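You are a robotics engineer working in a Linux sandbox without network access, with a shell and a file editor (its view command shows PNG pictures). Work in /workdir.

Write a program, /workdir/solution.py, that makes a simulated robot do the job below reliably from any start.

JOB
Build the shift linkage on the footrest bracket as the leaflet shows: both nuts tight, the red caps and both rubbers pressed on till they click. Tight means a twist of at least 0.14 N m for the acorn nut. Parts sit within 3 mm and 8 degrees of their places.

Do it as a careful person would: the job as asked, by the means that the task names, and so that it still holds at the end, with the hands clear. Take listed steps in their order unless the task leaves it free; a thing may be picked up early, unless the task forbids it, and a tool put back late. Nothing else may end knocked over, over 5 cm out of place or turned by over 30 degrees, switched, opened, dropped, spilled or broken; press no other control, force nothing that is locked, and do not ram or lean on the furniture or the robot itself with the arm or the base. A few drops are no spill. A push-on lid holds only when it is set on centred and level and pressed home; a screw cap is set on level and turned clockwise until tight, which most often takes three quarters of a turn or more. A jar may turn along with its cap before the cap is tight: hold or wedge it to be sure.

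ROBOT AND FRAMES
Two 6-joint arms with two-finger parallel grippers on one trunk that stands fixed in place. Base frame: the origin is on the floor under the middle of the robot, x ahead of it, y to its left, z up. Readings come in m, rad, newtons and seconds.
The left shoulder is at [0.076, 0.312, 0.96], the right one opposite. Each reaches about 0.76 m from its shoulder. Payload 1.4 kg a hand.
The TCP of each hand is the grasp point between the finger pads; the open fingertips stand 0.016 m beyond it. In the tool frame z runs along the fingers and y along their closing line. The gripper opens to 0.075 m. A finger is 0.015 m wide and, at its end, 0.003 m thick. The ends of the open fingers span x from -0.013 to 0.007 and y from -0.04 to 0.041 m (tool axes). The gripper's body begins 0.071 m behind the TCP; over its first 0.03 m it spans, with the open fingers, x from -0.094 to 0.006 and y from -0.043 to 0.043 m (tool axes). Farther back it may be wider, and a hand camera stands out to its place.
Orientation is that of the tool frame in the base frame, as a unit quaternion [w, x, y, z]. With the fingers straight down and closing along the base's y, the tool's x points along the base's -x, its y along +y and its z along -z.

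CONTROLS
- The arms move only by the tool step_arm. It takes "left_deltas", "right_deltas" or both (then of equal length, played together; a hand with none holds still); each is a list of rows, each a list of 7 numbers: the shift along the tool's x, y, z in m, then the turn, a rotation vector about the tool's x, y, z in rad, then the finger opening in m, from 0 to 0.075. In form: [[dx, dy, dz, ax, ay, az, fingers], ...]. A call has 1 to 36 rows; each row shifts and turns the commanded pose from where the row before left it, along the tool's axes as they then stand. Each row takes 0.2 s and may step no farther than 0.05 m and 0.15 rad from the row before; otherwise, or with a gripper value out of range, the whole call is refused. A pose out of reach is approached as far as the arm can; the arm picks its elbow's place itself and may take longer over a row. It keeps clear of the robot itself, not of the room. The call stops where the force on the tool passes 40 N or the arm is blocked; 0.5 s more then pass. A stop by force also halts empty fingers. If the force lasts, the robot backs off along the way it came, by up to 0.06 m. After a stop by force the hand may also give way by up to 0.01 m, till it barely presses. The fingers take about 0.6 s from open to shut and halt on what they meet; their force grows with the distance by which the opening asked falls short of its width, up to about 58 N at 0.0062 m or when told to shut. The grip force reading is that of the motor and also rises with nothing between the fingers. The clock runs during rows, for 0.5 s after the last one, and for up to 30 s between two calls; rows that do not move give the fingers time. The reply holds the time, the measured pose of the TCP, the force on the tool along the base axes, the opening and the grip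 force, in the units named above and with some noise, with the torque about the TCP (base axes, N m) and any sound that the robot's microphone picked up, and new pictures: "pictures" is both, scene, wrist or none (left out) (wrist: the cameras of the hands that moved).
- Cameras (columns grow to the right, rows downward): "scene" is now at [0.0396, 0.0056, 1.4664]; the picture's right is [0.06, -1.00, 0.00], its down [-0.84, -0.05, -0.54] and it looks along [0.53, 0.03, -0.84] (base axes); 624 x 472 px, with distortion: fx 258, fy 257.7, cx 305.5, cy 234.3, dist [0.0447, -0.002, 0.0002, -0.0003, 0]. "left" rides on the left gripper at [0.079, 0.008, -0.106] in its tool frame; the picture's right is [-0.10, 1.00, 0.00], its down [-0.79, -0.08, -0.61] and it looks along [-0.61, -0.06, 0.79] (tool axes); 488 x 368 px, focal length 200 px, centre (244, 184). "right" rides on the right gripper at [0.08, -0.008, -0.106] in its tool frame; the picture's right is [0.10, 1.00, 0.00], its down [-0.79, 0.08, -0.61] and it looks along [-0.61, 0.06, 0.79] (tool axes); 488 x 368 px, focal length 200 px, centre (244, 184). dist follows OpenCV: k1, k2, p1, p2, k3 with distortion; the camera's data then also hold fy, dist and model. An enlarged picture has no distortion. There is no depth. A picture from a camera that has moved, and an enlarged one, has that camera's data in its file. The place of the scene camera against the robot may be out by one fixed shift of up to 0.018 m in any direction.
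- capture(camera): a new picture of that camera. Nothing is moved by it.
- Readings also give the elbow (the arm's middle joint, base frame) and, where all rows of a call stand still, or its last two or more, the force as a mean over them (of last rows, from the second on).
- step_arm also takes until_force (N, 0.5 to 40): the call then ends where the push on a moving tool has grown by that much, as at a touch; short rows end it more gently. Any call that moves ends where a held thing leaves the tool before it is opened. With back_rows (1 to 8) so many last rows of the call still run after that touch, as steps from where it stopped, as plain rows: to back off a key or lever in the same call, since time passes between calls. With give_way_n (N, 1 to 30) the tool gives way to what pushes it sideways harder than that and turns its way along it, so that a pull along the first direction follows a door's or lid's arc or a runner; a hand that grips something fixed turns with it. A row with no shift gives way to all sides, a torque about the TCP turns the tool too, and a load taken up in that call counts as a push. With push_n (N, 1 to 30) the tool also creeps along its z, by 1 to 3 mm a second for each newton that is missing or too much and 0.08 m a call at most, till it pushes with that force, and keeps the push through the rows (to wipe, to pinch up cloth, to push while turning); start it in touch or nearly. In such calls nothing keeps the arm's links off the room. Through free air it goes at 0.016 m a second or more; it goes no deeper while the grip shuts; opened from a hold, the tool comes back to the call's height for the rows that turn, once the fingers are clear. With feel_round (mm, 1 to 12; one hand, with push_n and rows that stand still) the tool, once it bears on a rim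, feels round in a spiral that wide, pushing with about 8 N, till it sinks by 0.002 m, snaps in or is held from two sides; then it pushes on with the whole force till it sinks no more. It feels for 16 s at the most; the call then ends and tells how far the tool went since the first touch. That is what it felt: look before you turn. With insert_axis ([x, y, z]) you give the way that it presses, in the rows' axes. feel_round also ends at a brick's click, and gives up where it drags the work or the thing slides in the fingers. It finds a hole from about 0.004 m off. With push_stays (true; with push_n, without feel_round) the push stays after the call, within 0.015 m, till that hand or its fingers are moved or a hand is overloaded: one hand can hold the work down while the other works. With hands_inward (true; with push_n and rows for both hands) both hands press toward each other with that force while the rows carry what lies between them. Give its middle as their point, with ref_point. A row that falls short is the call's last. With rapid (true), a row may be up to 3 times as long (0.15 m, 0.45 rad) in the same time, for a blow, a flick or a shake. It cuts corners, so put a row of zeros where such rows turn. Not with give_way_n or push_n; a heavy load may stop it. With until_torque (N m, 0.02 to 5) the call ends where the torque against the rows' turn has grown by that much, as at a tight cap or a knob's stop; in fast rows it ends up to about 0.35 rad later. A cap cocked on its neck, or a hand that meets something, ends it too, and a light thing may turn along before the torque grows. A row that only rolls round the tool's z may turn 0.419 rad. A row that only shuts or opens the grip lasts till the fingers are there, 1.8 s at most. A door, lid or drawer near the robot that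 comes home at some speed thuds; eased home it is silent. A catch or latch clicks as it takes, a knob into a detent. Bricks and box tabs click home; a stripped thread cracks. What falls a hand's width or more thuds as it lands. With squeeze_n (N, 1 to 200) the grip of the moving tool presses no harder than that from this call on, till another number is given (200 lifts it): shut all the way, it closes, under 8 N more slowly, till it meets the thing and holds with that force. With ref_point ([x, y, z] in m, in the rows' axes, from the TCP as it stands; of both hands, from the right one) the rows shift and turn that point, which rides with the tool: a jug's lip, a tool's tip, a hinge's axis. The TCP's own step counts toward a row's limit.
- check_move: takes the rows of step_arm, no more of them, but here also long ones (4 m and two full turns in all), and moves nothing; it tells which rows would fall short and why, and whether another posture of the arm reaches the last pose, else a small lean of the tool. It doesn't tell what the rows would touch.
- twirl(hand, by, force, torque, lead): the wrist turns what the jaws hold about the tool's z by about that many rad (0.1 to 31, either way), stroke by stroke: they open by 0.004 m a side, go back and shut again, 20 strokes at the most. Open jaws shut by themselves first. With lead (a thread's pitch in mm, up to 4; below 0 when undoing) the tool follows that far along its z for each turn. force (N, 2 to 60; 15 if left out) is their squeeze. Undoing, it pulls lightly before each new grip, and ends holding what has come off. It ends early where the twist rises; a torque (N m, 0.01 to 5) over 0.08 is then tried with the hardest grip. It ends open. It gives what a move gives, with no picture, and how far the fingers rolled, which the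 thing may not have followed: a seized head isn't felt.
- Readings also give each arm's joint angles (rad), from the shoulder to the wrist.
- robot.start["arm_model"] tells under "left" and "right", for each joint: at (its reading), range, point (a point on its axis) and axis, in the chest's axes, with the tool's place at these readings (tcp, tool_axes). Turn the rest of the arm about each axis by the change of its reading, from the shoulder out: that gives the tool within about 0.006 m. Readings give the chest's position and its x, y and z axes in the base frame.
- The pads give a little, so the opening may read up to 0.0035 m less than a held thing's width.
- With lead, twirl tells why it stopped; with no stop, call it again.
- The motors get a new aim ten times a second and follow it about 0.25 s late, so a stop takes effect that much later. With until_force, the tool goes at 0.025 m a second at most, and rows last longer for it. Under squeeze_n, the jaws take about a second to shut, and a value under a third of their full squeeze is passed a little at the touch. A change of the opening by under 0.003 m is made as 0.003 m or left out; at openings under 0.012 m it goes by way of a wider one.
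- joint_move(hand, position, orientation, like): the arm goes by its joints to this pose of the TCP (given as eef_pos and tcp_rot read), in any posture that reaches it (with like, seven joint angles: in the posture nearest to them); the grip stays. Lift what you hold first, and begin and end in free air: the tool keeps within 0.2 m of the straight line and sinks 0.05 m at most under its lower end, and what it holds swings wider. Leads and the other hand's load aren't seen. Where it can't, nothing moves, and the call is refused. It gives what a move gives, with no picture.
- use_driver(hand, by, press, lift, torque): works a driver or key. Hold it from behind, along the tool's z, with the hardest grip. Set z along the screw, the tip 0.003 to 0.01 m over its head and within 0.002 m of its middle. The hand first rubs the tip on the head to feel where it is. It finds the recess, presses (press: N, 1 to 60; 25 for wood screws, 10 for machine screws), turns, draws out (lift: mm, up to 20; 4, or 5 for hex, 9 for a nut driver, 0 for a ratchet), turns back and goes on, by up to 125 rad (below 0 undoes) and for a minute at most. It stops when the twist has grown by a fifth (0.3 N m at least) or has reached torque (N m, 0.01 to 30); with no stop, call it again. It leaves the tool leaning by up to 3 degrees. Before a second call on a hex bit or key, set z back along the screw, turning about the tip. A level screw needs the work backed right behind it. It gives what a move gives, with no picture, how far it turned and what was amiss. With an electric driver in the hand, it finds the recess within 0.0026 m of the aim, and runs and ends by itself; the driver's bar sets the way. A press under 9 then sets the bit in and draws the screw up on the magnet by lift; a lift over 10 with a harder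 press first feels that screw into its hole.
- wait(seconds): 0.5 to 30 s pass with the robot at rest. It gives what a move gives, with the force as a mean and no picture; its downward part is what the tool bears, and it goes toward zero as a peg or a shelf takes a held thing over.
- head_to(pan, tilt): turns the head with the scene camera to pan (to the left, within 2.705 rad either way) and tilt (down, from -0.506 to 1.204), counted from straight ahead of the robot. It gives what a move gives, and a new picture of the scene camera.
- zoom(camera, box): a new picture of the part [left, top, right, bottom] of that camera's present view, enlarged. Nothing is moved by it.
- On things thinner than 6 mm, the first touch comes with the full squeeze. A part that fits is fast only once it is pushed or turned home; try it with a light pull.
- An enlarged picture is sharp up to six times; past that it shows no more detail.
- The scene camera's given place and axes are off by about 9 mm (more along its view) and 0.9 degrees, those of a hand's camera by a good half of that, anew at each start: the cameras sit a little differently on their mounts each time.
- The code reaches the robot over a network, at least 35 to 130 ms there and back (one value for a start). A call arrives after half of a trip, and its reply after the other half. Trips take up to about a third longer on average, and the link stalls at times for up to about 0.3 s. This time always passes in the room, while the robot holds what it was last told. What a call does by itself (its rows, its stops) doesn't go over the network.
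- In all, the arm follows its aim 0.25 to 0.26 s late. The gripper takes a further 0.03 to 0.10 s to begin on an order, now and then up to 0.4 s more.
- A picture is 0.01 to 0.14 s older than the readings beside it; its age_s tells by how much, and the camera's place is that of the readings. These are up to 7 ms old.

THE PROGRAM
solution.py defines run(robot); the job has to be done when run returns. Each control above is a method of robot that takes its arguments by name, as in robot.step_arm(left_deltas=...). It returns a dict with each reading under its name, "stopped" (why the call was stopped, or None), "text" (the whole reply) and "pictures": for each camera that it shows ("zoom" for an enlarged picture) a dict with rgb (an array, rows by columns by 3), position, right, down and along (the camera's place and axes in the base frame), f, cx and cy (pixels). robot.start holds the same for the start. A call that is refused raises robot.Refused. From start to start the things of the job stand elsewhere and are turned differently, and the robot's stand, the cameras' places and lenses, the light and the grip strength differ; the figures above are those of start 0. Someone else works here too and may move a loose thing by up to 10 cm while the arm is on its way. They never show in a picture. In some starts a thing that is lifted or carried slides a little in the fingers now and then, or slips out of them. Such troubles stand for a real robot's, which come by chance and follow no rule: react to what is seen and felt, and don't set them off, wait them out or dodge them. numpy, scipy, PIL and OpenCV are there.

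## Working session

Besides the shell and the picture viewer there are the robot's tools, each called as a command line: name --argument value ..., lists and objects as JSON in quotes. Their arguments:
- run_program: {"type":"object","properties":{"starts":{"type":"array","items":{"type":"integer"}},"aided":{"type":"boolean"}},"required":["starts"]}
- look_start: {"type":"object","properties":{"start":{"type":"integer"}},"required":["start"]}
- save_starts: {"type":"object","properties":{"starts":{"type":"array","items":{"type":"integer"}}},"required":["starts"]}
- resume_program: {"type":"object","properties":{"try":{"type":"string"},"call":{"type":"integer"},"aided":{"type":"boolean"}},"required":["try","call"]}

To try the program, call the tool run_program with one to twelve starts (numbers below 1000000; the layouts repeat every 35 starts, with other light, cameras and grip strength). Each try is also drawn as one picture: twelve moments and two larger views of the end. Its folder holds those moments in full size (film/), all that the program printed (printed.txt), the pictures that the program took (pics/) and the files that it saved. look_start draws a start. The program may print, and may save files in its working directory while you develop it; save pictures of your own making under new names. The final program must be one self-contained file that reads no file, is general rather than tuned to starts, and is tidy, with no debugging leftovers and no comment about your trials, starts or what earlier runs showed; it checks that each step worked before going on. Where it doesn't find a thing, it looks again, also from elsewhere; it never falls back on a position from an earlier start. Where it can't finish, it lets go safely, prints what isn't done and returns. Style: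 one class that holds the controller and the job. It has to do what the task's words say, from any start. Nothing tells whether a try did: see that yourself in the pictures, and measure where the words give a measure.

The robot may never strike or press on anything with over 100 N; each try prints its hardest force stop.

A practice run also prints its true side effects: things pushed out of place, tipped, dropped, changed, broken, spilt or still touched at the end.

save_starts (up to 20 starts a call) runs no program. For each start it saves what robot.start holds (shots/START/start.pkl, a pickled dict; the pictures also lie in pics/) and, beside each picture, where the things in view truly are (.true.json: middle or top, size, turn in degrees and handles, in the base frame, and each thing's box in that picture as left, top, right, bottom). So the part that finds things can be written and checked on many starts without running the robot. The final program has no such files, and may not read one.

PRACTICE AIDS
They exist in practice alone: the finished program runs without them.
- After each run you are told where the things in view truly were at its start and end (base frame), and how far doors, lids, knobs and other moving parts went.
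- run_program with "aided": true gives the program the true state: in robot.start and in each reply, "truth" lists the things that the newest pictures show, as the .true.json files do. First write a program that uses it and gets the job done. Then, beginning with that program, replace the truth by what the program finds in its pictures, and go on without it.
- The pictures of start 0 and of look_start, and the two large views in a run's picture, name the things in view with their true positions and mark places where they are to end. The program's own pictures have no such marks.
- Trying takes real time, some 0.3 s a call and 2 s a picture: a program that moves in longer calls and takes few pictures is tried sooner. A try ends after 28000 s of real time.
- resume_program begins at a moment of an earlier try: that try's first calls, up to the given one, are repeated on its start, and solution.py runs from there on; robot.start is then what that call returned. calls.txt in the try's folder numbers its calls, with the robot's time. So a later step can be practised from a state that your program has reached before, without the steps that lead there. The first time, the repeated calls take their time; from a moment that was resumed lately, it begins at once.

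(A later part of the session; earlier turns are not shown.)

```bash
cd /workdir; cat src/a_geom.py src/b_shape.py src/c_parts.py
```

```text
"""Builds the shift linkage on the footrest bracket with two arms and three cameras.

Lengths are in mm and angles in rad. Poses are 4 x 4 matrices in the work frame, which has its
origin on the tray floor under the middle of the bracket, y along the bracket and z up.
"""
import re
from itertools import product
from types import SimpleNamespace as Record

import cv2
import numpy as np
from scipy.spatial.transform import Rotation

DEG = np.pi / 180
EX, EY, EZ = np.eye(3)
EYE = np.eye(4)
HANDS = ("left", "right")


# ---------------------------------------------------------------- rigid motions

def unit(v):
    return v / np.maximum(np.linalg.norm(v, axis=-1, keepdims=True), 1e-12)


def rot(vector):
    vector = np.array(vector, float)
    return Rotation.from_rotvec(vector.reshape(-1, 3)).as_matrix().reshape(*vector.shape, 3)


def rotvec(R):
    return Rotation.from_matrix(np.array(R).reshape(-1, 3, 3)).as_rotvec().reshape(R.shape[:-1])


def pose(p=(0, 0, 0), R=np.eye(3)):
    p = np.asarray(p, float)
    T = np.zeros((*np.broadcast_shapes(p.shape[:-1], R.shape[:-2]), 4, 4))
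    T[..., :3, :3], T[..., :3, 3], T[..., 3, 3] = R, p, 1
    return T


def turn(axis, angle):
    return pose(R=rot(np.multiply.outer(angle, axis)))


def inv(T):
    R = np.swapaxes(T[..., :3, :3], -1, -2)
    return pose(-(R @ T[..., :3, 3:])[..., 0], R)


def apply(T, points):
    points = np.asarray(points, float)
    shift = T[..., :3, 3] if points.ndim == 1 else T[..., None, :3, 3]
    return points @ np.swapaxes(T[..., :3, :3], -1, -2) + shift


def nudged(T, step):
    """T shifted, and turned about its own origin, by a step along the outer axes."""
    return pose(T[..., :3, 3] + step[..., :3], rot(step[..., 3:]) @ T[..., :3, :3])


def gap(A, B):
    """The step that nudges A into B."""
    R = B[..., :3, :3] @ np.swapaxes(A[..., :3, :3], -1, -2)
    return np.concatenate([B[..., :3, 3] - A[..., :3, 3], rotvec(R)], -1)


def raised(T, height):
    return pose(np.multiply.outer(height, EZ)) @ T


def wrap(angle, period=2 * np.pi):
    return (angle + period / 2) % period - period / 2


def angle_about(axis, a, b):
    def dot(u, v):
        return (u * v).sum(-1)
    return np.arctan2(dot(np.cross(a, b), axis), dot(a, b) - dot(a, axis) * dot(b, axis))


def heading(T):
    return np.arctan2(T[..., 1, 0], T[..., 0, 0])


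def downward(yaw, lean=0.0):
    """Fingers down with the camera on the side opposite yaw; they lean toward yaw by lean."""
    return turn(EZ, yaw) @ turn(EY, np.pi - np.asarray(lean))


# ---------------------------------------------------------------- arm kinematics

def make_chain(model, chest):
    used = [0, 1, 3, 4, 5, 6]
    points = (np.array(model["point"])[used] + chest) * 1000
    axes = unit(np.array(model["axis"])[used])
    axes[2] = axes[3] = axes[1]
    tool = pose((np.array(model["tcp"]) + chest) * 1000,
                Rotation.from_matrix(np.transpose(model["tool_axes"])).as_matrix())
    wrist = points[5] + axes[5] * ((points[4] - points[5]) @ axes[5])
    return Record(at=np.array(model["at"])[used], limits=np.array(model["range"])[used],
                  points=points, axes=axes, tool=tool, wrist=wrist)


def forward(chain, q):
    """Tool poses and Jacobians for joint angles."""
    T, axes, points = EYE, [], []
    for axis, point, angle in zip(chain.axes, chain.points, np.moveaxis(q - chain.at, -1, 0)):
        T = T @ pose(point) @ turn(axis, angle) @ pose(-point)
        axes.append(T[..., :3, :3] @ axis)
        points.append(apply(T, point))
    T = T @ chain.tool
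    columns = [np.concatenate([np.cross(a, T[..., :3, 3] - p), a], -1) for a, p in zip(axes, points)]
    return T, np.stack(columns, -1)


def backward(chain, T):
    """Joint angles for tool poses; the elbow's is NaN where the arm is too short."""
    p, a = chain.points, chain.axes
    out = unit(np.cross(a[1], EZ))
    out *= np.sign(out @ (chain.wrist - p[0]))
    up = np.cross(a[1], out)

    def flat(v):
        return v @ out + 1j * (v @ up)

    M = T @ inv(chain.tool)
    swing = angle_about(a[0], out, apply(M, chain.wrist) - p[0])
    M = pose(p[0]) @ turn(a[0], -swing) @ pose(-p[0]) @ M
    roll_axis = M[..., :3, :3] @ a[5]
    bend_axis = unit(np.cross(a[1], roll_axis)) * np.sign(np.cross(a[1], a[5]) @ a[4])
    pitch = np.angle(flat(bend_axis) / flat(a[4]))
    reach = flat(apply(M, chain.wrist) - p[1]) - flat(chain.wrist - p[3]) * np.exp(1j * pitch)
    upper, fore = flat(p[2] - p[1]), flat(p[3] - p[2])
    with np.errstate(invalid="ignore"):
        fold = np.arccos((abs(reach) ** 2 - abs(upper) ** 2 - abs(fore) ** 2) / (2 * abs(upper * fore)))
    elbow = fold * np.sign(np.angle(fore / upper)) - np.angle(fore / upper)
    shoulder = np.angle(reach) - np.angle(upper + fore * np.exp(1j * elbow))
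    R = rot(np.multiply.outer(pitch, a[1]))
    bend = angle_about(bend_axis, R @ a[5], roll_axis)
    roll = angle_about(roll_axis, bend_axis, M[..., :3, :3] @ a[4])
    q = chain.at + np.stack([swing, shoulder, elbow, pitch - shoulder - elbow, bend, roll], -1)
    middle = chain.limits.mean(1)
    return middle + wrap(q - middle)


def joint_room(chain, q):
    """How far the nearest joint is from its limit."""
    room = np.minimum(q - chain.limits[:, 0], chain.limits[:, 1] - q)
    return np.nan_to_num(room, nan=-1.0).min(-1)


# ---------------------------------------------------------------- shapes

def circle(radius, at=(0, 0), corners=32, span=(0, 360)):
    angles = np.linspace(*span, corners, endpoint=span != (0, 360)) * DEG
    return np.c_[np.cos(angles), np.sin(angles)] * radius + at


def rectangle(length, width, at=(0, 0), radius=0):
    corners = np.array([[1, 1], [-1, 1], [-1, -1], [1, -1]]) * [length / 2 - radius, width / 2 - radius]
    if not radius:
        return corners + at
    return np.vstack([circle(radius, c + at, 6, (90 * k, 90 * k + 90)) for k, c in enumerate(corners)])


def solid(outline, low, high, top=None, at=EYE, rims="lh", bore=False, sides=True):
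    """A convex outline drawn up from low to high. rims names the ends that show as edges."""
    count = len(outline)
    A = np.c_[outline, np.full(count, low)]
    B = np.c_[outline if top is None else top, np.full(count, high)]
    A2, B2, up = np.roll(A, -1, 0), np.roll(B, -1, 0), np.tile(EZ, (count, 1))
    normals = unit(np.cross(A2 - A + B2 - B, B - A))
    before = np.roll(normals, 1, 0)
    edges = [np.zeros((0, 13))]
    if "l" in rims:
        edges.append(np.c_[A, A2, -up if bore else normals, -up, np.zeros(count)])
    if "h" in rims:
        edges.append(np.c_[B, B2, up if bore else normals, up, np.zeros(count)])
    if sides and not bore:
        edges.append(np.c_[A, B, normals, before, (normals * before).sum(1) > 0.85])
    edges, R = np.vstack(edges), at[:3, :3]
    faces = np.vstack([normals, -EZ, EZ]) @ R.T
    corners = apply(at, np.vstack([A, B]))
    middle = corners.mean(0)
    return Record(
        edges=np.c_[apply(at, edges[:, :3]), apply(at, edges[:, 3:6]),
                    edges[:, 6:9] @ R.T, edges[:, 9:12] @ R.T, edges[:, 12]],
        faces=faces, offsets=(faces * apply(at, np.vstack([A, A[0], B[0]]))).sum(1), bore=bore,
        corners=corners, middle=middle, radius=np.linalg.norm(corners - middle, axis=1).max())


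def cylinder(radius, low, high, centre=(0, 0), top=None, corners=32, **options):
    top = None if top is None else circle(top, centre, corners)
    return solid(circle(radius, centre, corners), low, high, top, **options)


def dome(radius, low, high, centre=(0, 0), tiers=5):
    """Half an ellipsoid; the seams between its tiers show only where they lie on its outline."""
    angles = np.linspace(0, 1.45, tiers + 1)
    radii, levels = radius * np.cos(angles), low + (high - low) * np.sin(angles)
    solids = [cylinder(radii[k], *levels[k:k + 2], centre, radii[k + 1], 24, rims="h") for k in range(tiers)]
    for lower, upper in zip(solids, solids[1:] + solids[-1:]):
        lower.edges[:24, 9:12], lower.edges[:24, 12] = upper.faces[:24], 1
    return solids


def stud(radius, low, high, centre, chamfer):
    return [cylinder(radius, low, high - chamfer, centre, corners=20, rims=""),
            cylinder(radius, high - chamfer, high, centre, radius - chamfer, 20, rims="h")]


def bar(length, half_width, height, direction):
    outline = np.vstack([[12, -half_width], circle(half_width, (length, 0), 9, (-90, 90)), [12, half_width]])
    return solid(outline, 0, height, at=turn(EZ, direction))


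def make_shape(solids, like=None):
    """Solids together with points along their edges."""
    edges = np.vstack([s.edges for s in solids])
    owner = np.concatenate([np.full(len(s.edges), k) for k, s in enumerate(solids)])
    counts = np.maximum(1, np.linalg.norm(edges[:, 3:6] - edges[:, :3], axis=1).round()).astype(int)
    index = np.repeat(np.arange(len(edges)), counts)
    share = np.concatenate([(np.arange(n) + 0.5) / n for n in counts])
    if like is not None:
        index, share = like.index, like.share
    edges, owner = edges[index], owner[index]
    points = edges[:, :3] + (edges[:, 3:6] - edges[:, :3]) * share[:, None]
    keep = np.ones(len(points), bool)
    for k, s in enumerate(solids):
        if not s.bore and like is None:
            depth = points @ s.faces.T - s.offsets
            buried = (depth < 0.05).all(1) & ((depth > -0.3).sum(1) <= 1)
            keep &= ~(buried & (owner != k) & ~np.array([o.bore for o in solids])[owner])
    edges = edges[keep]
    return Record(solids=[s for s in solids if not s.bore], points=points[keep], index=index[keep], share=share[keep],
                  along=unit(edges[:, 3:6] - edges[:, :3]), normals=(edges[:, 6:9], edges[:, 9:12]),
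                  smooth=edges[:, 12] > 0)


def hidden(shape, eye, points, slack=0.15):
    """Which points the shape covers, seen from eye; a negative slack widens the shape."""
    rays = points - eye
    lengths = (rays * rays).sum(1)
    covered = np.zeros(len(points), bool)
    for s in shape.solids:
        share = np.clip(rays @ (s.middle - eye) / lengths, 0, 1)
        miss = eye + share[:, None] * rays - s.middle
        near = np.flatnonzero(((miss * miss).sum(1) < (s.radius + 2) ** 2) & ~covered)
        if len(near):
            speed = rays[near] @ s.faces.T
            with np.errstate(all="ignore"):
                meet = (s.offsets - slack - s.faces @ eye) / speed
            enter = np.maximum(np.where(speed < 0, meet, 0).max(1), 0)
            covered[near] = enter < np.minimum(np.where(speed >= 0, meet, 1).min(1), 1)
    return covered


# ---------------------------------------------------------------- the station, the parts, the hand

PIVOT, SHAFT, POST = (-5, 40), (-5, -100), (20, 100)
CRANK = 45
TOE = (75, -30)
TRAY = (-125, 175, -330, 330)
MAT_LEVEL = -4
PERCHES = {"rod": (120, -10, 16), "washer": (-75, 255, 14)}


def station_solids():
    casting = [np.vstack([circle(21.31 - inset, SHAFT, 10, (181, 354)), circle(23.27 - inset, POST, 10, (-6, 148)),
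                          [inset - 28.56, 44.49]]) for inset in (0, 1.80)]
    along_x, along_y = turn(EY, np.pi / 2), turn(EX, np.pi / 2)
    return [
        solid(rectangle(109.41, 269.42), 1.57, 14),
        solid(casting[0], 14, 21.52, rims="l"),
        solid(casting[0], 21.52, 23.90, casting[1], rims="", sides=False),
        solid(casting[0], 14, 21.52, rims="h", sides=False),
        *[cylinder(16.18, 23.90, 26, centre) for centre in (PIVOT, SHAFT, POST)],
        *[cylinder(7.02, 23.90, 27.06, (0, y), corners=6, rims="h", sides=False) for y in (-5, -55)],
        *stud(5.05, 26, 55.77, PIVOT, 0.98),
        solid(rectangle(12.12, 12.12, SHAFT), 26, 42.67, rims="h"),
        *stud(5.05, 42.67, 55.77, SHAFT, 0.98),
        *stud(8.85, 26, 106.57, POST, 1.90),
        solid(rectangle(35.03, 169.97, (120, -10)), 1.57, 8),
        *[solid(rectangle(25.78, 19.76, (120, y)), 8, 16.05, rims="h") for y in (60, -80)],
        solid(rectangle(39.91, 39.91, (-75, 255)), 1.57, 8),
        *[cylinder(2.33, -310, 310, corners=12, rims="", at=pose([25 + 147.15 * side, 0, 5.02]) @ along_y) for side in (1, -1)],
        *[cylinder(2.33, -130, 130, corners=12, rims="", at=pose([25, 327.17 * side, 5.02]) @ along_x) for side in (1, -1)]]


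def bushing_solids():
    return [cylinder(14, 0, 3.8), cylinder(8.95, 3.8, 15.8), cylinder(5.35, 0, 15.8, bore=True)]


def lever_solids():
    return [cylinder(17.9, 0, 11.9), cylinder(9.3, 0, 11.9, bore=True),
            bar(CRANK, 7.5, 11.5, np.pi), bar(np.hypot(*TOE), 7.5, 11.5, np.arctan2(*TOE[::-1])),
            *stud(3, 11.5, 27.7, (-CRANK, 0), 0.6), *stud(4.95, 11.5, 48, TOE, 1.3)]


def washer_solids():
    return [cylinder(13.9, 0, 2.9), cylinder(5.9, 0, 2.9, bore=True)]


def arm_solids():
    return [cylinder(15.95, 0, 18.5), solid(rectangle(12.5, 12.5), 0, 18.5, bore=True),
            bar(CRANK, 7.8, 15.5, np.pi), *stud(2.9, 15.5, 32.6, (-CRANK, 0), 0.6)]


def nut_solids():
    return [cylinder(10.95, 0, 10.6, corners=6), cylinder(10.95, 10.6, 10.8, top=10.3, corners=6, rims="h", sides=False),
            *dome(9.15, 10.8, 18.9)]


def rod_solids():
    ends = [(0, 70), (0, -70)]
    return [*[cylinder(8.9, 0, 8, end) for end in ends], *[cylinder(3.4, 0, 8, end, bore=True) for end in ends],
            *[solid(rectangle(7.0, 16, (0, y)), 0.9, 7.1) for y in (54, -54)],
            cylinder(3.2, -46, 46, corners=16, at=pose([0, 0, 4]) @ turn(EX, np.pi / 2), rims="")]


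def cap_solids():
    return [cylinder(7.5, 0, 11.7), cylinder(7.5, 11.7, 14, top=1, rims="")]


def rubber_solids(radius, core, bore, chamfer, ribs, neck, lip, length, crown):
    return [*[cylinder(radius, low, high, corners=24) for low, high in ribs],
            cylinder(chamfer, 0, ribs[0][0], top=radius, corners=24, rims="l"),
            cylinder(core, 1, neck, corners=24, rims=""), cylinder(bore, 0, 10, corners=24, rims="l", bore=True),
            cylinder(core, neck, lip, top=radius, corners=24, rims="h"),
            cylinder(radius, lip, length, top=crown, corners=24, rims="h")]


def peg_rubber_solids():
    ribs = [(1.7, 6.5)] + [(3.05 + 8.66 * k, 6.5 + 8.66 * k) for k in range(1, 9)]
    return rubber_solids(16.95, 15.65, 10.4, 16.1, ribs, 80, 85.2, 87.3, 13.9)


def toe_rubber_solids():
    ribs = [(1.35 + 7.75 * k, 4.5 + 7.75 * k) for k in range(5)]
    return rubber_solids(11, 9.75, 6.4, 10, ribs, 39.4, 41.1, 43.1, 8.1)


FINGER_LAYERS = [  # z, then the back in x and the inner and outer face in y; the front is at x = 6
    (16, -4.74, 0, 2.37), (14, -6.67, 0, 3.05), (4, -16.16, 0, 4.84), (-8, -26.8, 0.63, 6.91),
    (-14, -32.2, 1.02, 8.7), (-22, -39.6, 1.52, 12.11), (-34, -50.12, 2.24, 17.15), (-44, -60.28, 2.86, 21.34)]


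def finger_solids(side, opening=0):
    outlines = [np.array([[6, outer], [back, outer], [back, inner], [6, inner]])[::side] * [1, side]
                + [0, side * opening / 2] for _, back, inner, outer in FINGER_LAYERS]
    return [solid(outlines[k + 1], FINGER_LAYERS[k + 1][0], FINGER_LAYERS[k][0], outlines[k], rims="" if k else "h")
            for k in range(len(outlines) - 1)]


STATION = make_shape(station_solids())
FINGERS = {side: make_shape(finger_solids(side)) for side in (1, -1)}
PALM = make_shape([solid(rectangle(100, 130, (-44, 0)), -200, -44)])


def hand_screens(opening):
    return [(FINGERS[side], pose([0, side * opening / 2, 0]), -0.7) for side in (1, -1)] + [(PALM, EYE, -0.7)]


def box_points(low, high, spacing):
    axes = [np.linspace(a, b, int(np.ceil((b - a) / spacing)) + 1) for a, b in zip(low, high)]
    points = np.array(list(product(*axes)))
    return points[(np.isclose(points, low) | np.isclose(points, high)).any(1)]


BODY_POINTS = np.vstack([box_points((-100, -55, -100), (8, 55, -53), 24),
                         box_points((-80, -38, -240), (-8, 38, -120), 40),
                         apply(pose([79.5, 0, -106]) @ turn(EY, -0.66), box_points((-60, -21, -14), (13, 21, 13), 22))])


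def finger_points():
    layers, points = np.array(FINGER_LAYERS)[::-1], []
    for z in (16, 11, 5, -2, -10, -19, -28, -37, -45):
        back, inner, outer = (np.interp(z, layers[:, 0], layers[:, k]) for k in (1, 2, 3))
        points += product(np.linspace(back, 6, int((6 - back) / (7 if z > -5 else 12)) + 2),
                          np.outer([-1, 1], [inner + 0.01, outer]).ravel(), [z])
    return np.array(points)


HAND_POINTS = np.vstack([finger_points(), BODY_POINTS])
HAND_MARGINS = np.digitize(-HAND_POINTS[:, 2], [5, 40])


def hand_points(opening):
    outward = np.sign(HAND_POINTS[:, 1:2]) * (HAND_POINTS[:, 2:] > -50) * EY
    return HAND_POINTS + np.multiply.outer(opening, outward) / 2


def rest(width, tips, yaws=(0,), spots=((0, 0),), leans=(-20, -10, 0, 10, 20, 30, 38, 45), lying=EYE, rolls=(EYE,)):
    """A way in which a part stands or lies on level ground, with the grips that take it from there.

    Of the fingertips' heights and their spots, the earlier ones are preferred.
    """
    grips, costs = [], []
    for (i, tip), (j, spot), yaw, lean, roll in product(enumerate(tips), enumerate(spots), yaws, leans, rolls):
        fingers = roll @ pose([*spot, tip + 0.8 * bool(lean)]) @ downward(yaw * DEG, lean * DEG)
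        grips.append(inv(lying) @ fingers @ pose([-0.5 - 7 * np.sin(lean * DEG), 0, -16]))
        costs.append(0.5 * i + 0.3 * j + 2 * (1 + fingers[2, 2]))
    return Record(pose=lying, widths=np.full(len(grips), width), grips=np.array(grips), costs=np.array(costs))


def joined(a, b):
    """One rest with the grips of two; those of the second are a last resort."""
    return Record(pose=a.pose, widths=np.r_[a.widths, b.widths], grips=np.vstack([a.grips, b.grips]),
                  costs=np.r_[a.costs, b.costs + 1.5])


def on_side(axis_height, length):
    return pose([-length / 2, 0, axis_height]) @ turn(EY, np.pi / 2)


def both_ways(*yaws):
    return [yaw + half for yaw in yaws for half in (0, 180)]


ROUND = 24


def turns(count):
    return turn(EZ, np.arange(count) * 2 * np.pi / count)


def make_kind(solids, symmetry, squeeze, *rests):
    """A kind of part; grips in which the open hand would touch it are left out."""
    shape = make_shape(solids)
    for way in rests:
        way.lying = abs(way.pose[2, 2]) < 0.5
        way.turned = symmetry < ROUND or way.lying
        points = apply(way.grips, hand_points(way.widths + 10))
        free = np.all([(points @ s.faces.T - s.offsets > 2).any(-1)
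                       | (np.linalg.norm(points - s.middle, axis=-1) > s.radius + 2) for s in shape.solids], (0, 2))
        way.grips, way.widths, way.costs = way.grips[free], way.widths[free], way.costs[free]
    return Record(shape=shape, symmetry=symmetry, squeeze=squeeze, rests=rests)


ROD_ROLLS = pose([0, 0, 4]) @ turn(EY, np.arange(-40, 41, 10) * DEG) @ pose([0, 0, -4])
KINDS = {
    "bushing": make_kind(bushing_solids(), ROUND, 30, rest(17.6, [6.5])),
    "lever": make_kind(lever_solids(), 1, 45, rest(35.7, [2.5, 5], both_ways(-40, -25, -10, 5, 20))),
    "washer": make_kind(washer_solids(), ROUND, 25, rest(27.6, [-2.5], leans=(-10, 0, 10, 20))),
    "arm": make_kind(arm_solids(), 1, 45, rest(31.7, [5, 9], both_ways(-40, -20, 0, 20, 40))),
    "nut": make_kind(nut_solids(), 6, 30, rest(19, [2.5, 5])),
    "rod": make_kind(rod_solids(), 2, 45, rest(6.2, [-2], [90], [(0, 0), (0, 18), (0, -18), (0, 34), (0, -34)],
                                               leans=(-10, 0, 10, 20, 30), rolls=ROD_ROLLS)),
    "cap": make_kind(cap_solids(), ROUND, 12, rest(14.9, [3, 5.5, 7.5])),
    "peg rubber": make_kind(peg_rubber_solids(), ROUND, 20,
                            rest(33, [4, 9, 12], both_ways(0), [(12, 0), (24, 0), (0, 0)], lying=on_side(16.3, 87)), rest(33, [58])),
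    "toe rubber": make_kind(toe_rubber_solids(), ROUND, 15,
                            joined(rest(21, [2, 5], both_ways(0), [(3, 0), (9, 0)], lying=on_side(10.5, 43)),
                                   rest(43, [2, 6, 9], both_ways(90), lying=on_side(10.5, 43))), rest(21, [22])),
}


def make_part(kind, T, way=None):
    return Record(kind=kind, shape=KINDS[kind].shape, pose=T, way=way, score=0.0, merit=0.0, doubt=None, astray=None)


def mouth(part, T):
    """Where the part's hole opens, in the tool frame that T leads to; of the rod's eyes, the one by the camera."""
    ends = [[0, 70, 4], [0, -70, 4]] if part.kind == "rod" else [[0, 0, 4]]
    return max(apply(T @ part.pose, ends), key=lambda point: point[0])


def ground_level(x, y):
    return 0 if TRAY[0] < x < TRAY[1] and TRAY[2] < y < TRAY[3] else MAT_LEVEL
```

```bash
cd /workdir; cat src/d_vision.py src/e_find.py
```

```text
# ---------------------------------------------------------------- matching shapes to pictures

def make_view(picture):
    axes = np.transpose([picture[name] for name in ("right", "down", "along")])
    rgb = np.asarray(picture["rgb"])
    return Record(rgb=rgb, f=picture["f"], centre=np.array([picture["cx"], picture["cy"]]) - 0.5,
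                  size=np.array(rgb.shape[1::-1]), maps={},
                  pose=pose(np.array(picture["position"]) * 1000, Rotation.from_matrix(axes).as_matrix()),
                  tones=cv2.GaussianBlur(np.sqrt(rgb.astype(np.float32) + 8) * 16, (0, 0), 0.8))


def project(view, points):
    return points[..., :2] / np.maximum(points[..., 2:], 1e-3) * view.f + view.centre


def in_frame(view, pixels, margin=3):
    return ((pixels > margin) & (pixels < view.size - 1 - margin)).all(-1)


def moved(screens, T):
    return [(shape, T @ place, slack) for shape, place, slack in screens]


def outline(view, shape, T, screens=(), spacing=4):
    """Visible edge points of a shape at T (camera frame): indices, pixels and normals."""
    eye = inv(T)[:3, 3]
    front, front2 = (((eye - shape.points) * n).sum(1) > 0 for n in shape.normals)
    index = np.flatnonzero(np.where(shape.smooth, front != front2, front | front2))
    points = apply(T, shape.points[index])
    pixels = project(view, points)
    normals = unit(project(view, points + 0.1 * shape.along[index] @ T[:3, :3].T) - pixels)[:, ::-1] * [1, -1]
    cells = np.c_[pixels // spacing, np.arctan2(*normals.T) % np.pi // 0.8] @ [1e6, 1e2, 1]
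    keep = np.flatnonzero(in_frame(view, pixels) & (points[:, 2] > 10))
    keep = keep[~hidden(shape, eye, shape.points[index[keep]])]
    keep = keep[np.unique(cells[keep], return_index=True)[1]]
    for screen, place, slack in screens:
        back = inv(place)
        keep = keep[~hidden(screen, back[:3, 3], apply(back, points[keep]), slack)]
    return index[keep], pixels[keep], normals[keep]


def find_edges(view, pixels, normals, reach):
    """Distance along each normal to the likeliest edge, and that edge's weight."""
    steps = np.arange(-reach - 1, reach + 1.01, 0.5)
    profile = 0
    for side in (-1.5, 0, 1.5):
        spots = (pixels + side * normals[:, ::-1] * [1, -1])[:, None] + steps[:, None] * normals[:, None]
        profile = profile + cv2.remap(view.tones, spots.astype(np.float32), None, cv2.INTER_LINEAR,
                                      borderMode=cv2.BORDER_REPLICATE)
    slope = np.linalg.norm(profile[:, 2:] - profile[:, :-2], axis=2) / 3
    a, b, c, steps = slope[:, :-2], slope[:, 1:-1], slope[:, 2:], steps[2:-2]
    merit = np.where((b >= a) & (b > c), np.sqrt(b) * np.exp(-0.5 * (steps / (0.6 * reach)) ** 2), 0)
    best = np.arange(len(pixels)), merit.argmax(1)
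    weight = np.where(merit[best] > 0, np.clip((b[best] - 2.5) / 10, 0, 1), 0)
    shift = steps[best[1]] + 0.25 * (a - c)[best] / np.minimum((a - 2 * b + c)[best], -1e-6)
    return np.where(weight > 0, shift, 0), weight


def edge_maps(view, shrink):
    """How strongly each pixel shows an edge, for twelve directions."""
    if shrink not in view.maps:
        tones = cv2.resize(view.tones, None, fx=1 / shrink, fy=1 / shrink, interpolation=cv2.INTER_AREA)
        gx, gy = (cv2.Sobel(tones, cv2.CV_32F, k, 1 - k, scale=1 / 8) for k in (1, 0))
        xx, xy, yy = (gx * gx).sum(2), (gx * gy).sum(2), (gy * gy).sum(2)
        power = xx + yy + 1e-6
        strength = np.sqrt(power) / (np.sqrt(power) + 5)
        maps = []
        for angle in np.arange(12) * np.pi / 6:
            response = strength * np.maximum(0, ((xx - yy) * np.cos(angle) + 2 * xy * np.sin(angle)) / power) ** 2
            maps.append(cv2.GaussianBlur(response, (0, 0), 1.1) - cv2.GaussianBlur(response, (0, 0), 7))
        view.maps[shrink] = np.array(maps, np.float32)
    return view.maps[shrink]


def best_shift(view, pixels, normals, reach, shrink=1):
    """The shift in pixels, up to reach, that lays an outline best on the picture, and its merit."""
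    maps, r = edge_maps(view, shrink), int(reach / shrink)
    bins = np.round(np.arctan2(normals[:, 1], normals[:, 0]) / np.pi * 12).astype(int) % 12
    total = np.zeros((2 * r + 1, 2 * r + 1), np.float32)
    for (x, y), k in zip((np.round((pixels + 0.5) / shrink - 0.5).astype(int) - r).tolist(), bins):
        patch = maps[k, max(y, 0):max(y + 2 * r + 1, 0), max(x, 0):max(x + 2 * r + 1, 0)]
        top, left = max(-y, 0), max(-x, 0)
        total[top:top + patch.shape[0], left:left + patch.shape[1]] += patch
    row, column = np.unravel_index(total.argmax(), total.shape)
    return np.array([column - r, row - r]) * shrink, float(total[row, column])


def spread(shift, tilt):
    """A pose's covariance from its deviations along and about x, y and z."""
    return np.diag(np.r_[np.broadcast_to(shift, 3), np.broadcast_to(tilt, 3)] ** 2 + 1e-10)


def target(shape, T, doubt=None, riding=False):
    """A shape to match; it rides with the camera's carrier or stands in the work frame."""
    return Record(shape=shape, pose=T, prior=T, doubt=doubt, riding=riding, score=0.0, count=0)


def match(views, carrier, doubt, mount, targets, screens=(), reaches=(6, 4, 3, 2, 2), start=None):
    """Fits the pose of a camera's carrier, and of the targets in doubt, to the pictures' edges.

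    Screens ride with the carrier and only cover things. Returns the carrier's pose and the
    information that the pictures hold about it; targets get their pose and score.
    """
    T = carrier if start is None else start
    loose = [t for t in targets if t.doubt is not None]
    slots = {id(t): slice(6 * k + 6, 6 * k + 12) for k, t in enumerate(loose)}
    priors = np.zeros((6 * len(loose) + 6,) * 2)
    for k, covariance in enumerate([doubt] + [t.doubt for t in loose]):
        priors[6 * k:6 * k + 6, 6 * k:6 * k + 6] = np.linalg.inv(covariance)

    def seen_from(t):
        return inv(mount if t.riding else T @ mount)

    for reach in reaches:
        found = []
        for t in targets:
            others = moved(screens, inv(mount)) + [(o.shape, seen_from(o) @ o.pose, 0.15) for o in targets if o is not t]
            for view in views:
                index, pixels, normals = outline(view, t.shape, seen_from(t) @ t.pose, others)
                if len(index):
                    shift, weight = find_edges(view, pixels, normals, reach)
                    found.append((t, view, index, pixels + shift[:, None] * normals, normals, weight))
        for _ in range(3):
            H = priors.copy()
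            b = priors @ np.concatenate([gap(T, carrier)] + [gap(t.pose, t.prior) for t in loose])
            for t in targets:
                t.score = t.count = 0
            for t, view, index, edges, normals, weight in found:
                V, points = seen_from(t), apply(t.pose, t.shape.points[index])
                P = apply(V, points)
                miss = ((edges - project(view, P)) * normals).sum(1)
                scale = view.f / P[:, 2]
                slope = np.c_[normals, -(normals * P[:, :2]).sum(1) / P[:, 2]] * scale[:, None] @ V[:3, :3]
                J = np.zeros((len(index), len(b)))
                if not t.riding:
                    J[:, :6] = -np.c_[slope, np.cross(points - T[:3, 3], slope)]
                if t.doubt is not None:
                    J[:, slots[id(t)]] = np.c_[slope, np.cross(points - t.pose[:3, 3], slope)]
                trust = weight / (1 + (miss / (0.3 * reach)) ** 2) ** 2 / (0.4 + 0.04 * scale ** 2)
                H += J.T @ (J * trust[:, None])
                b += J.T @ (trust * miss)
                t.score += (weight * (abs(miss) < 0.8 + 0.1 * scale)).sum()
                t.count += len(index)
            step = np.linalg.solve(H, b)
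            T = nudged(T, step[:6])
            for t in loose:
                t.pose = nudged(t.pose, step[slots[id(t)]])
    for t in targets:
        t.score /= max(t.count, 1)
    return T, np.linalg.inv(np.linalg.inv(H)[:6, :6]) - priors[:6, :6]


def sweep(view, shape, guesses, reach, screens=(), shrink=1, keep=4):
    """The best of several guesses (camera frame), each slid across the picture by up to reach pixels."""
    found = []
    for T in guesses:
        index, pixels, normals = outline(view, shape, T, screens, 3 + 2 * shrink)
        if len(index) > 10:
            shift, merit = best_shift(view, pixels, normals, reach, shrink)
            middle = apply(T, shape.points[index]).mean(0)
            shifted = middle + np.r_[shift, 0] * middle[2] / view.f
            found.append((merit / len(index) ** 0.5, pose(R=rot(np.cross(unit(middle), unit(shifted)))) @ T))
    return [T for _, T in sorted(found, key=lambda item: -item[0])[:keep]]


def likely_poses(T, doubt, count):
    draws = np.random.default_rng(0).normal(size=(count // 2, 6)) @ np.linalg.cholesky(doubt).T
    return nudged(T, np.vstack([np.zeros(6), draws, -draws]))


def find_carrier(views, carrier, doubt, mount, targets, screens, guesses, reach, shrink=1):
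    """Like match, from a rough start: the first target, the station, is swept for in the first view."""
    best = (-1, carrier)
    swept = sweep(views[0], targets[0].shape, guesses, reach, moved(screens, inv(mount)), shrink)
    for T in [inv(carrier @ mount), *swept]:
        T, _ = match(views[:1], carrier, doubt, mount, targets[:1], screens, (7, 5, 3, 2), inv(mount @ T))
        best = max(best, (targets[0].score, T), key=lambda item: item[0])
    return match(views, carrier, doubt, mount, targets, screens, (5, 3, 2, 2), best[1])


def find_tool(view, T, doubt, mount, targets, screens):
    """The tool's pose from one wide view; the more it is in doubt, the more guesses are tried."""
    blur = np.sqrt(np.trace(doubt[:3, :3]) + 150 ** 2 * np.trace(doubt[3:, 3:]))
    if blur < 2:
        return match([view], T, doubt, mount, targets, screens, (6, 4, 3))[0]
    guesses = inv(likely_poses(T, 2 * doubt, int(min(5 * blur, 50))) @ mount)
    return find_carrier([view], T, 4 * doubt, mount, targets, screens, guesses, min(4 + 3 * blur, 35))[0]


def refit(views, carrier, mount, lost, targets, screens, doubt):
    """Looks for one of the targets afresh, from many guesses; the carrier's pose is taken as known."""
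    screens = screens + [(t.shape, t.pose if t.riding else inv(carrier) @ t.pose, 0.15)
                         for t in targets if t is not lost]
    tries = [target(lost.shape, lost.pose, doubt, lost.riding) for _ in range(21)]
    for attempt, guess in zip(tries, likely_poses(lost.pose, doubt, 20)):
        attempt.pose = guess
        match(views, carrier, spread(0, 0), mount, [attempt], screens, (6, 4, 2))
    best = max(tries, key=lambda t: t.score * t.count / (t.count + 40) * (1.1 if t is tries[0] else 1))
    lost.pose = lost.prior = best.pose


def along_sight(part, fitted, eye, down):
    """A held part's fitted pose, slid along the line of sight toward where it was gripped.

    Its size in a picture tells its distance poorly, and if it has slid in the fingers, then downward.
    """
    middle = part.shape.points.mean(0)
    spot = apply(fitted, middle)
    ray = spot - eye
    by_grip = ray @ np.linalg.inv(0.5 ** 2 * np.eye(3) + 2 ** 2 * np.outer(down, down))
    by_size = part.shape.points.var(0).sum() / 0.12 ** 2
    return pose(ray * (by_grip @ (apply(part.grip, middle) - spot)) / (by_grip @ ray + by_size)) @ fitted


def find_mount(sightings, nominal):
    """A hand camera's pose on its tool, from views of the fingers at known openings."""
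    mount, doubt, scores = nominal, spread(4, 0.006), []
    for view, opening in sightings:
        fingers = target(make_shape(finger_solids(1, opening) + finger_solids(-1, opening)), EYE)
        guesses = [inv(mount @ pose([0, 0, depth])) for depth in (-8, -4, 0, 4, 8)]
        mount, information = find_carrier([view], mount, doubt, EYE, [fingers], (), guesses, 0.11 * view.f)
        doubt = np.linalg.inv(np.linalg.inv(doubt) + information / 4)
        scores.append(fingers.score)
    return mount, min(scores)


def plan_view(views, camera, area, scale=1.0):
    """The pictures of one camera joined into one that looks straight down on an area."""
    eye = camera[:3, 3]
    flat = pose(eye, np.diag([1.0, -1, -1]))
    size = (np.array([area[1] - area[0], area[3] - area[2]]) * scale).astype(int)
    view = Record(f=scale * eye[2], centre=np.array([eye[0] - area[0], area[3] - eye[1]]) * scale, size=size,
                  pose=flat, maps={}, tones=np.zeros((size[1], size[0], 3), np.float32))
    grid = np.dstack([*np.meshgrid(np.arange(size[0]), np.arange(size[1])), np.zeros(size[::-1])])
    rays = (grid - np.r_[view.centre, -view.f]) @ (inv(camera) @ flat)[:3, :3].T
    for source in views:
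        pixels = project(source, rays).astype(np.float32)
        inside = in_frame(source, pixels) | (source is views[0])
        view.tones[inside] = cv2.remap(source.tones, pixels, None, cv2.INTER_LINEAR,
                                       borderMode=cv2.BORDER_REPLICATE)[inside]
    return view


def silhouette(view, shape, T):
    mask = np.zeros(view.size[::-1], np.uint8)
    for s in shape.solids:
        cv2.fillConvexPoly(mask, cv2.convexHull(project(view, apply(T, s.corners)).round().astype(np.int32)), 1)
    return mask


def grown(image, radius):
    return cv2.dilate(image, cv2.getStructuringElement(cv2.MORPH_ELLIPSE, (2 * radius + 1,) * 2))


def sweep_level(view, camera, part, screens, reach):
    """A part's pose moved and turned on the level to where the view shows it best."""
    middle = apply(part.pose, part.shape.points.mean(0))
    spun = part.way.turned and [-0.2, -0.1, 0, 0.1, 0.2] or [0]
    guesses = [pose(middle) @ turn(EZ, yaw) @ pose(-middle) @ part.pose for yaw in spun]
    eye, found = camera[:3, 3], []
    pixels = reach * view.f / np.linalg.norm(middle - eye)
    for T in sweep(view, part.shape, inv(camera) @ guesses, pixels, screens, keep=2):
        motion = camera @ T @ inv(part.pose)
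        ray = apply(motion, middle) - eye
        found.append(pose(eye + ray * (middle[2] - eye[2]) / ray[2]) @ turn(EZ, heading(motion) * part.way.turned)
                     @ pose(-middle) @ part.pose)
    return found


def log_colours(plan):
    """The plan view's log colours, counted from the grey of the bracket's plate."""
    logs = np.log(np.maximum(plan.tones ** 2 / 256 - 5, 1))
    spots = project(plan, apply(inv(plan.pose), np.linspace([-45, -120, 13], [-45, 120, 13], 60))).astype(int)
    return logs - np.median(logs[spots[:, 1], spots[:, 0]], axis=0)


def ramp(values, zero, one):
    return np.clip((values - zero) / (one - zero), 0, 1).astype(np.float32)


def tint_maps(plan):
    """How much each spot looks like a cap, the bushing, a nut, or anything but the blue tray and green mat."""
    red, green, blue = cv2.split(log_colours(plan))
    glitter = cv2.GaussianBlur(abs(green - cv2.GaussianBlur(green, (0, 0), 2.5)), (0, 0), 1.5)
    return {"cap": ramp(red - green, 0.4, 0.7), "bushing": ramp(green - blue, 0.25, 0.55),
            "nut": ramp(glitter, 0.03, 0.15), "any": ramp(np.maximum(green, blue) - red, 0.2, 0.06)}


def bulky(mask):
    """Those regions of a mask that are wider than any part."""
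    return cv2.morphologyEx(mask.astype(np.uint8), cv2.MORPH_OPEN, cv2.getStructuringElement(cv2.MORPH_ELLIPSE, (57, 57)))


def clutter_map(plan, tints):
    """Heights of what stands round the tray: the leaflet leans back, and other things are low."""
    x, y = np.meshgrid(*(np.arange(size) + corner for size, corner in zip(MAP_SIZE, MAP_CORNER)))
    pixels = project(plan, apply(inv(plan.pose), np.dstack([x, y, np.full(x.shape, MAT_LEVEL)]))).astype(np.float32)
    strange, yellow = (cv2.remap(cv2.blur(tints[name], (5, 5)), pixels, None, cv2.INTER_NEAREST,
                                 borderMode=cv2.BORDER_REPLICATE) > 0.4 for name in ("any", "bushing"))
    strange &= x > TRAY[1]
    depth = np.maximum.accumulate(bulky(strange & ~yellow) | (x > 200) & (abs(y) > 500), axis=1).cumsum(1)
    heights = np.where(depth > 0, np.minimum(10 + 1.8 * depth, 270), MAT_LEVEL)
    return np.maximum(heights, np.where(bulky(strange) | (abs(y) > 432) & (x > -170), 50, MAT_LEVEL)).astype(np.int16)


def stencil(plan, shape, T):
    """Weights that take the mean inside a shape less the mean round it, and their corner in the plan view."""
    mask = silhouette(plan, shape, inv(plan.pose) @ T)
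    x, y, width, height = cv2.boundingRect(mask)
    mask = np.pad(mask[y:y + height, x:x + width], 6)
    ring = grown(mask, 6) - grown(mask, 1)
    return (mask / max(mask.sum(), 1) - ring / max(ring.sum(), 1)).astype(np.float32), np.array([x, y]) - 6


def best_fit(plan, tint, shape, T, reach):
    """The greatest contrast of a shape in a tint map when it is shifted by up to reach, and its pose there."""
    weights, corner = stencil(plan, shape, T)
    size = np.array(weights.shape[::-1]) + 2 * reach
    patch = cv2.warpAffine(tint, np.c_[np.eye(2), reach - corner], tuple(map(int, size)), flags=cv2.INTER_NEAREST)
    _, contrast, _, best = cv2.minMaxLoc(cv2.matchTemplate(patch, weights, cv2.TM_CCORR))
    scale = (plan.pose[2, 3] - apply(T, shape.points.mean(0))[2]) / plan.f
    return contrast, pose([*(np.array(best) - reach) * [scale, -scale], 0]) @ T


def candidates(plan, tint, kind):
    """Parts at the likeliest few places on the tray and the mat."""
    found = []
    for way in KINDS[kind].rests:
        shape = KINDS[kind].shape
        radius = np.linalg.norm(apply(way.pose, shape.points)[:, :2], axis=1).max()
        yaws = turns(int(radius / 2) * 2 if way.turned else 1)
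        for x, y, yaw in product((-65, 155), (-330, -110, 110, 330), yaws):
            found.append((*best_fit(plan, tint, shape, pose([x, y, -1]) @ yaw @ way.pose, 112), way))
    parts = []
    for _, T, way in sorted(found, key=lambda item: -item[0])[:40]:
        T = raised(T, ground_level(*apply(T, shape.points.mean(0))[:2]) + 1)
        if len(parts) < 6 and all((abs(gap(T, part.pose)) > np.repeat((10, 0.4), 3)).any() for part in parts):
            parts.append(make_part(kind, best_fit(plan, tint, shape, T, 8)[1], way))
    return parts


def end_for_end(part):
    """The pose of a part that is turned round about the upright through its middle."""
    middle = apply(part.pose, (part.shape.points.min(0) + part.shape.points.max(0)) / 2)
    return pose(middle) @ turn(EZ, np.pi) @ pose(-middle) @ part.pose


def level_doubt(part):
    return spread((4, 4, 0.3), (0.001, 0.001, 0.1 if part.way.turned else 0.001))


def rate(part, plan, tint, views, camera):
    """Fits a loose part to the head camera's close views; its merit counts both edges and tint."""
    found = target(part.shape, part.pose, level_doubt(part))
    match(views, camera, spread(0, 0), EYE, [found], reaches=(6, 4, 3, 2))
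    part.pose = found.pose
    part.merit = found.score + best_fit(plan, tint, part.shape, part.pose, 1)[0]
```

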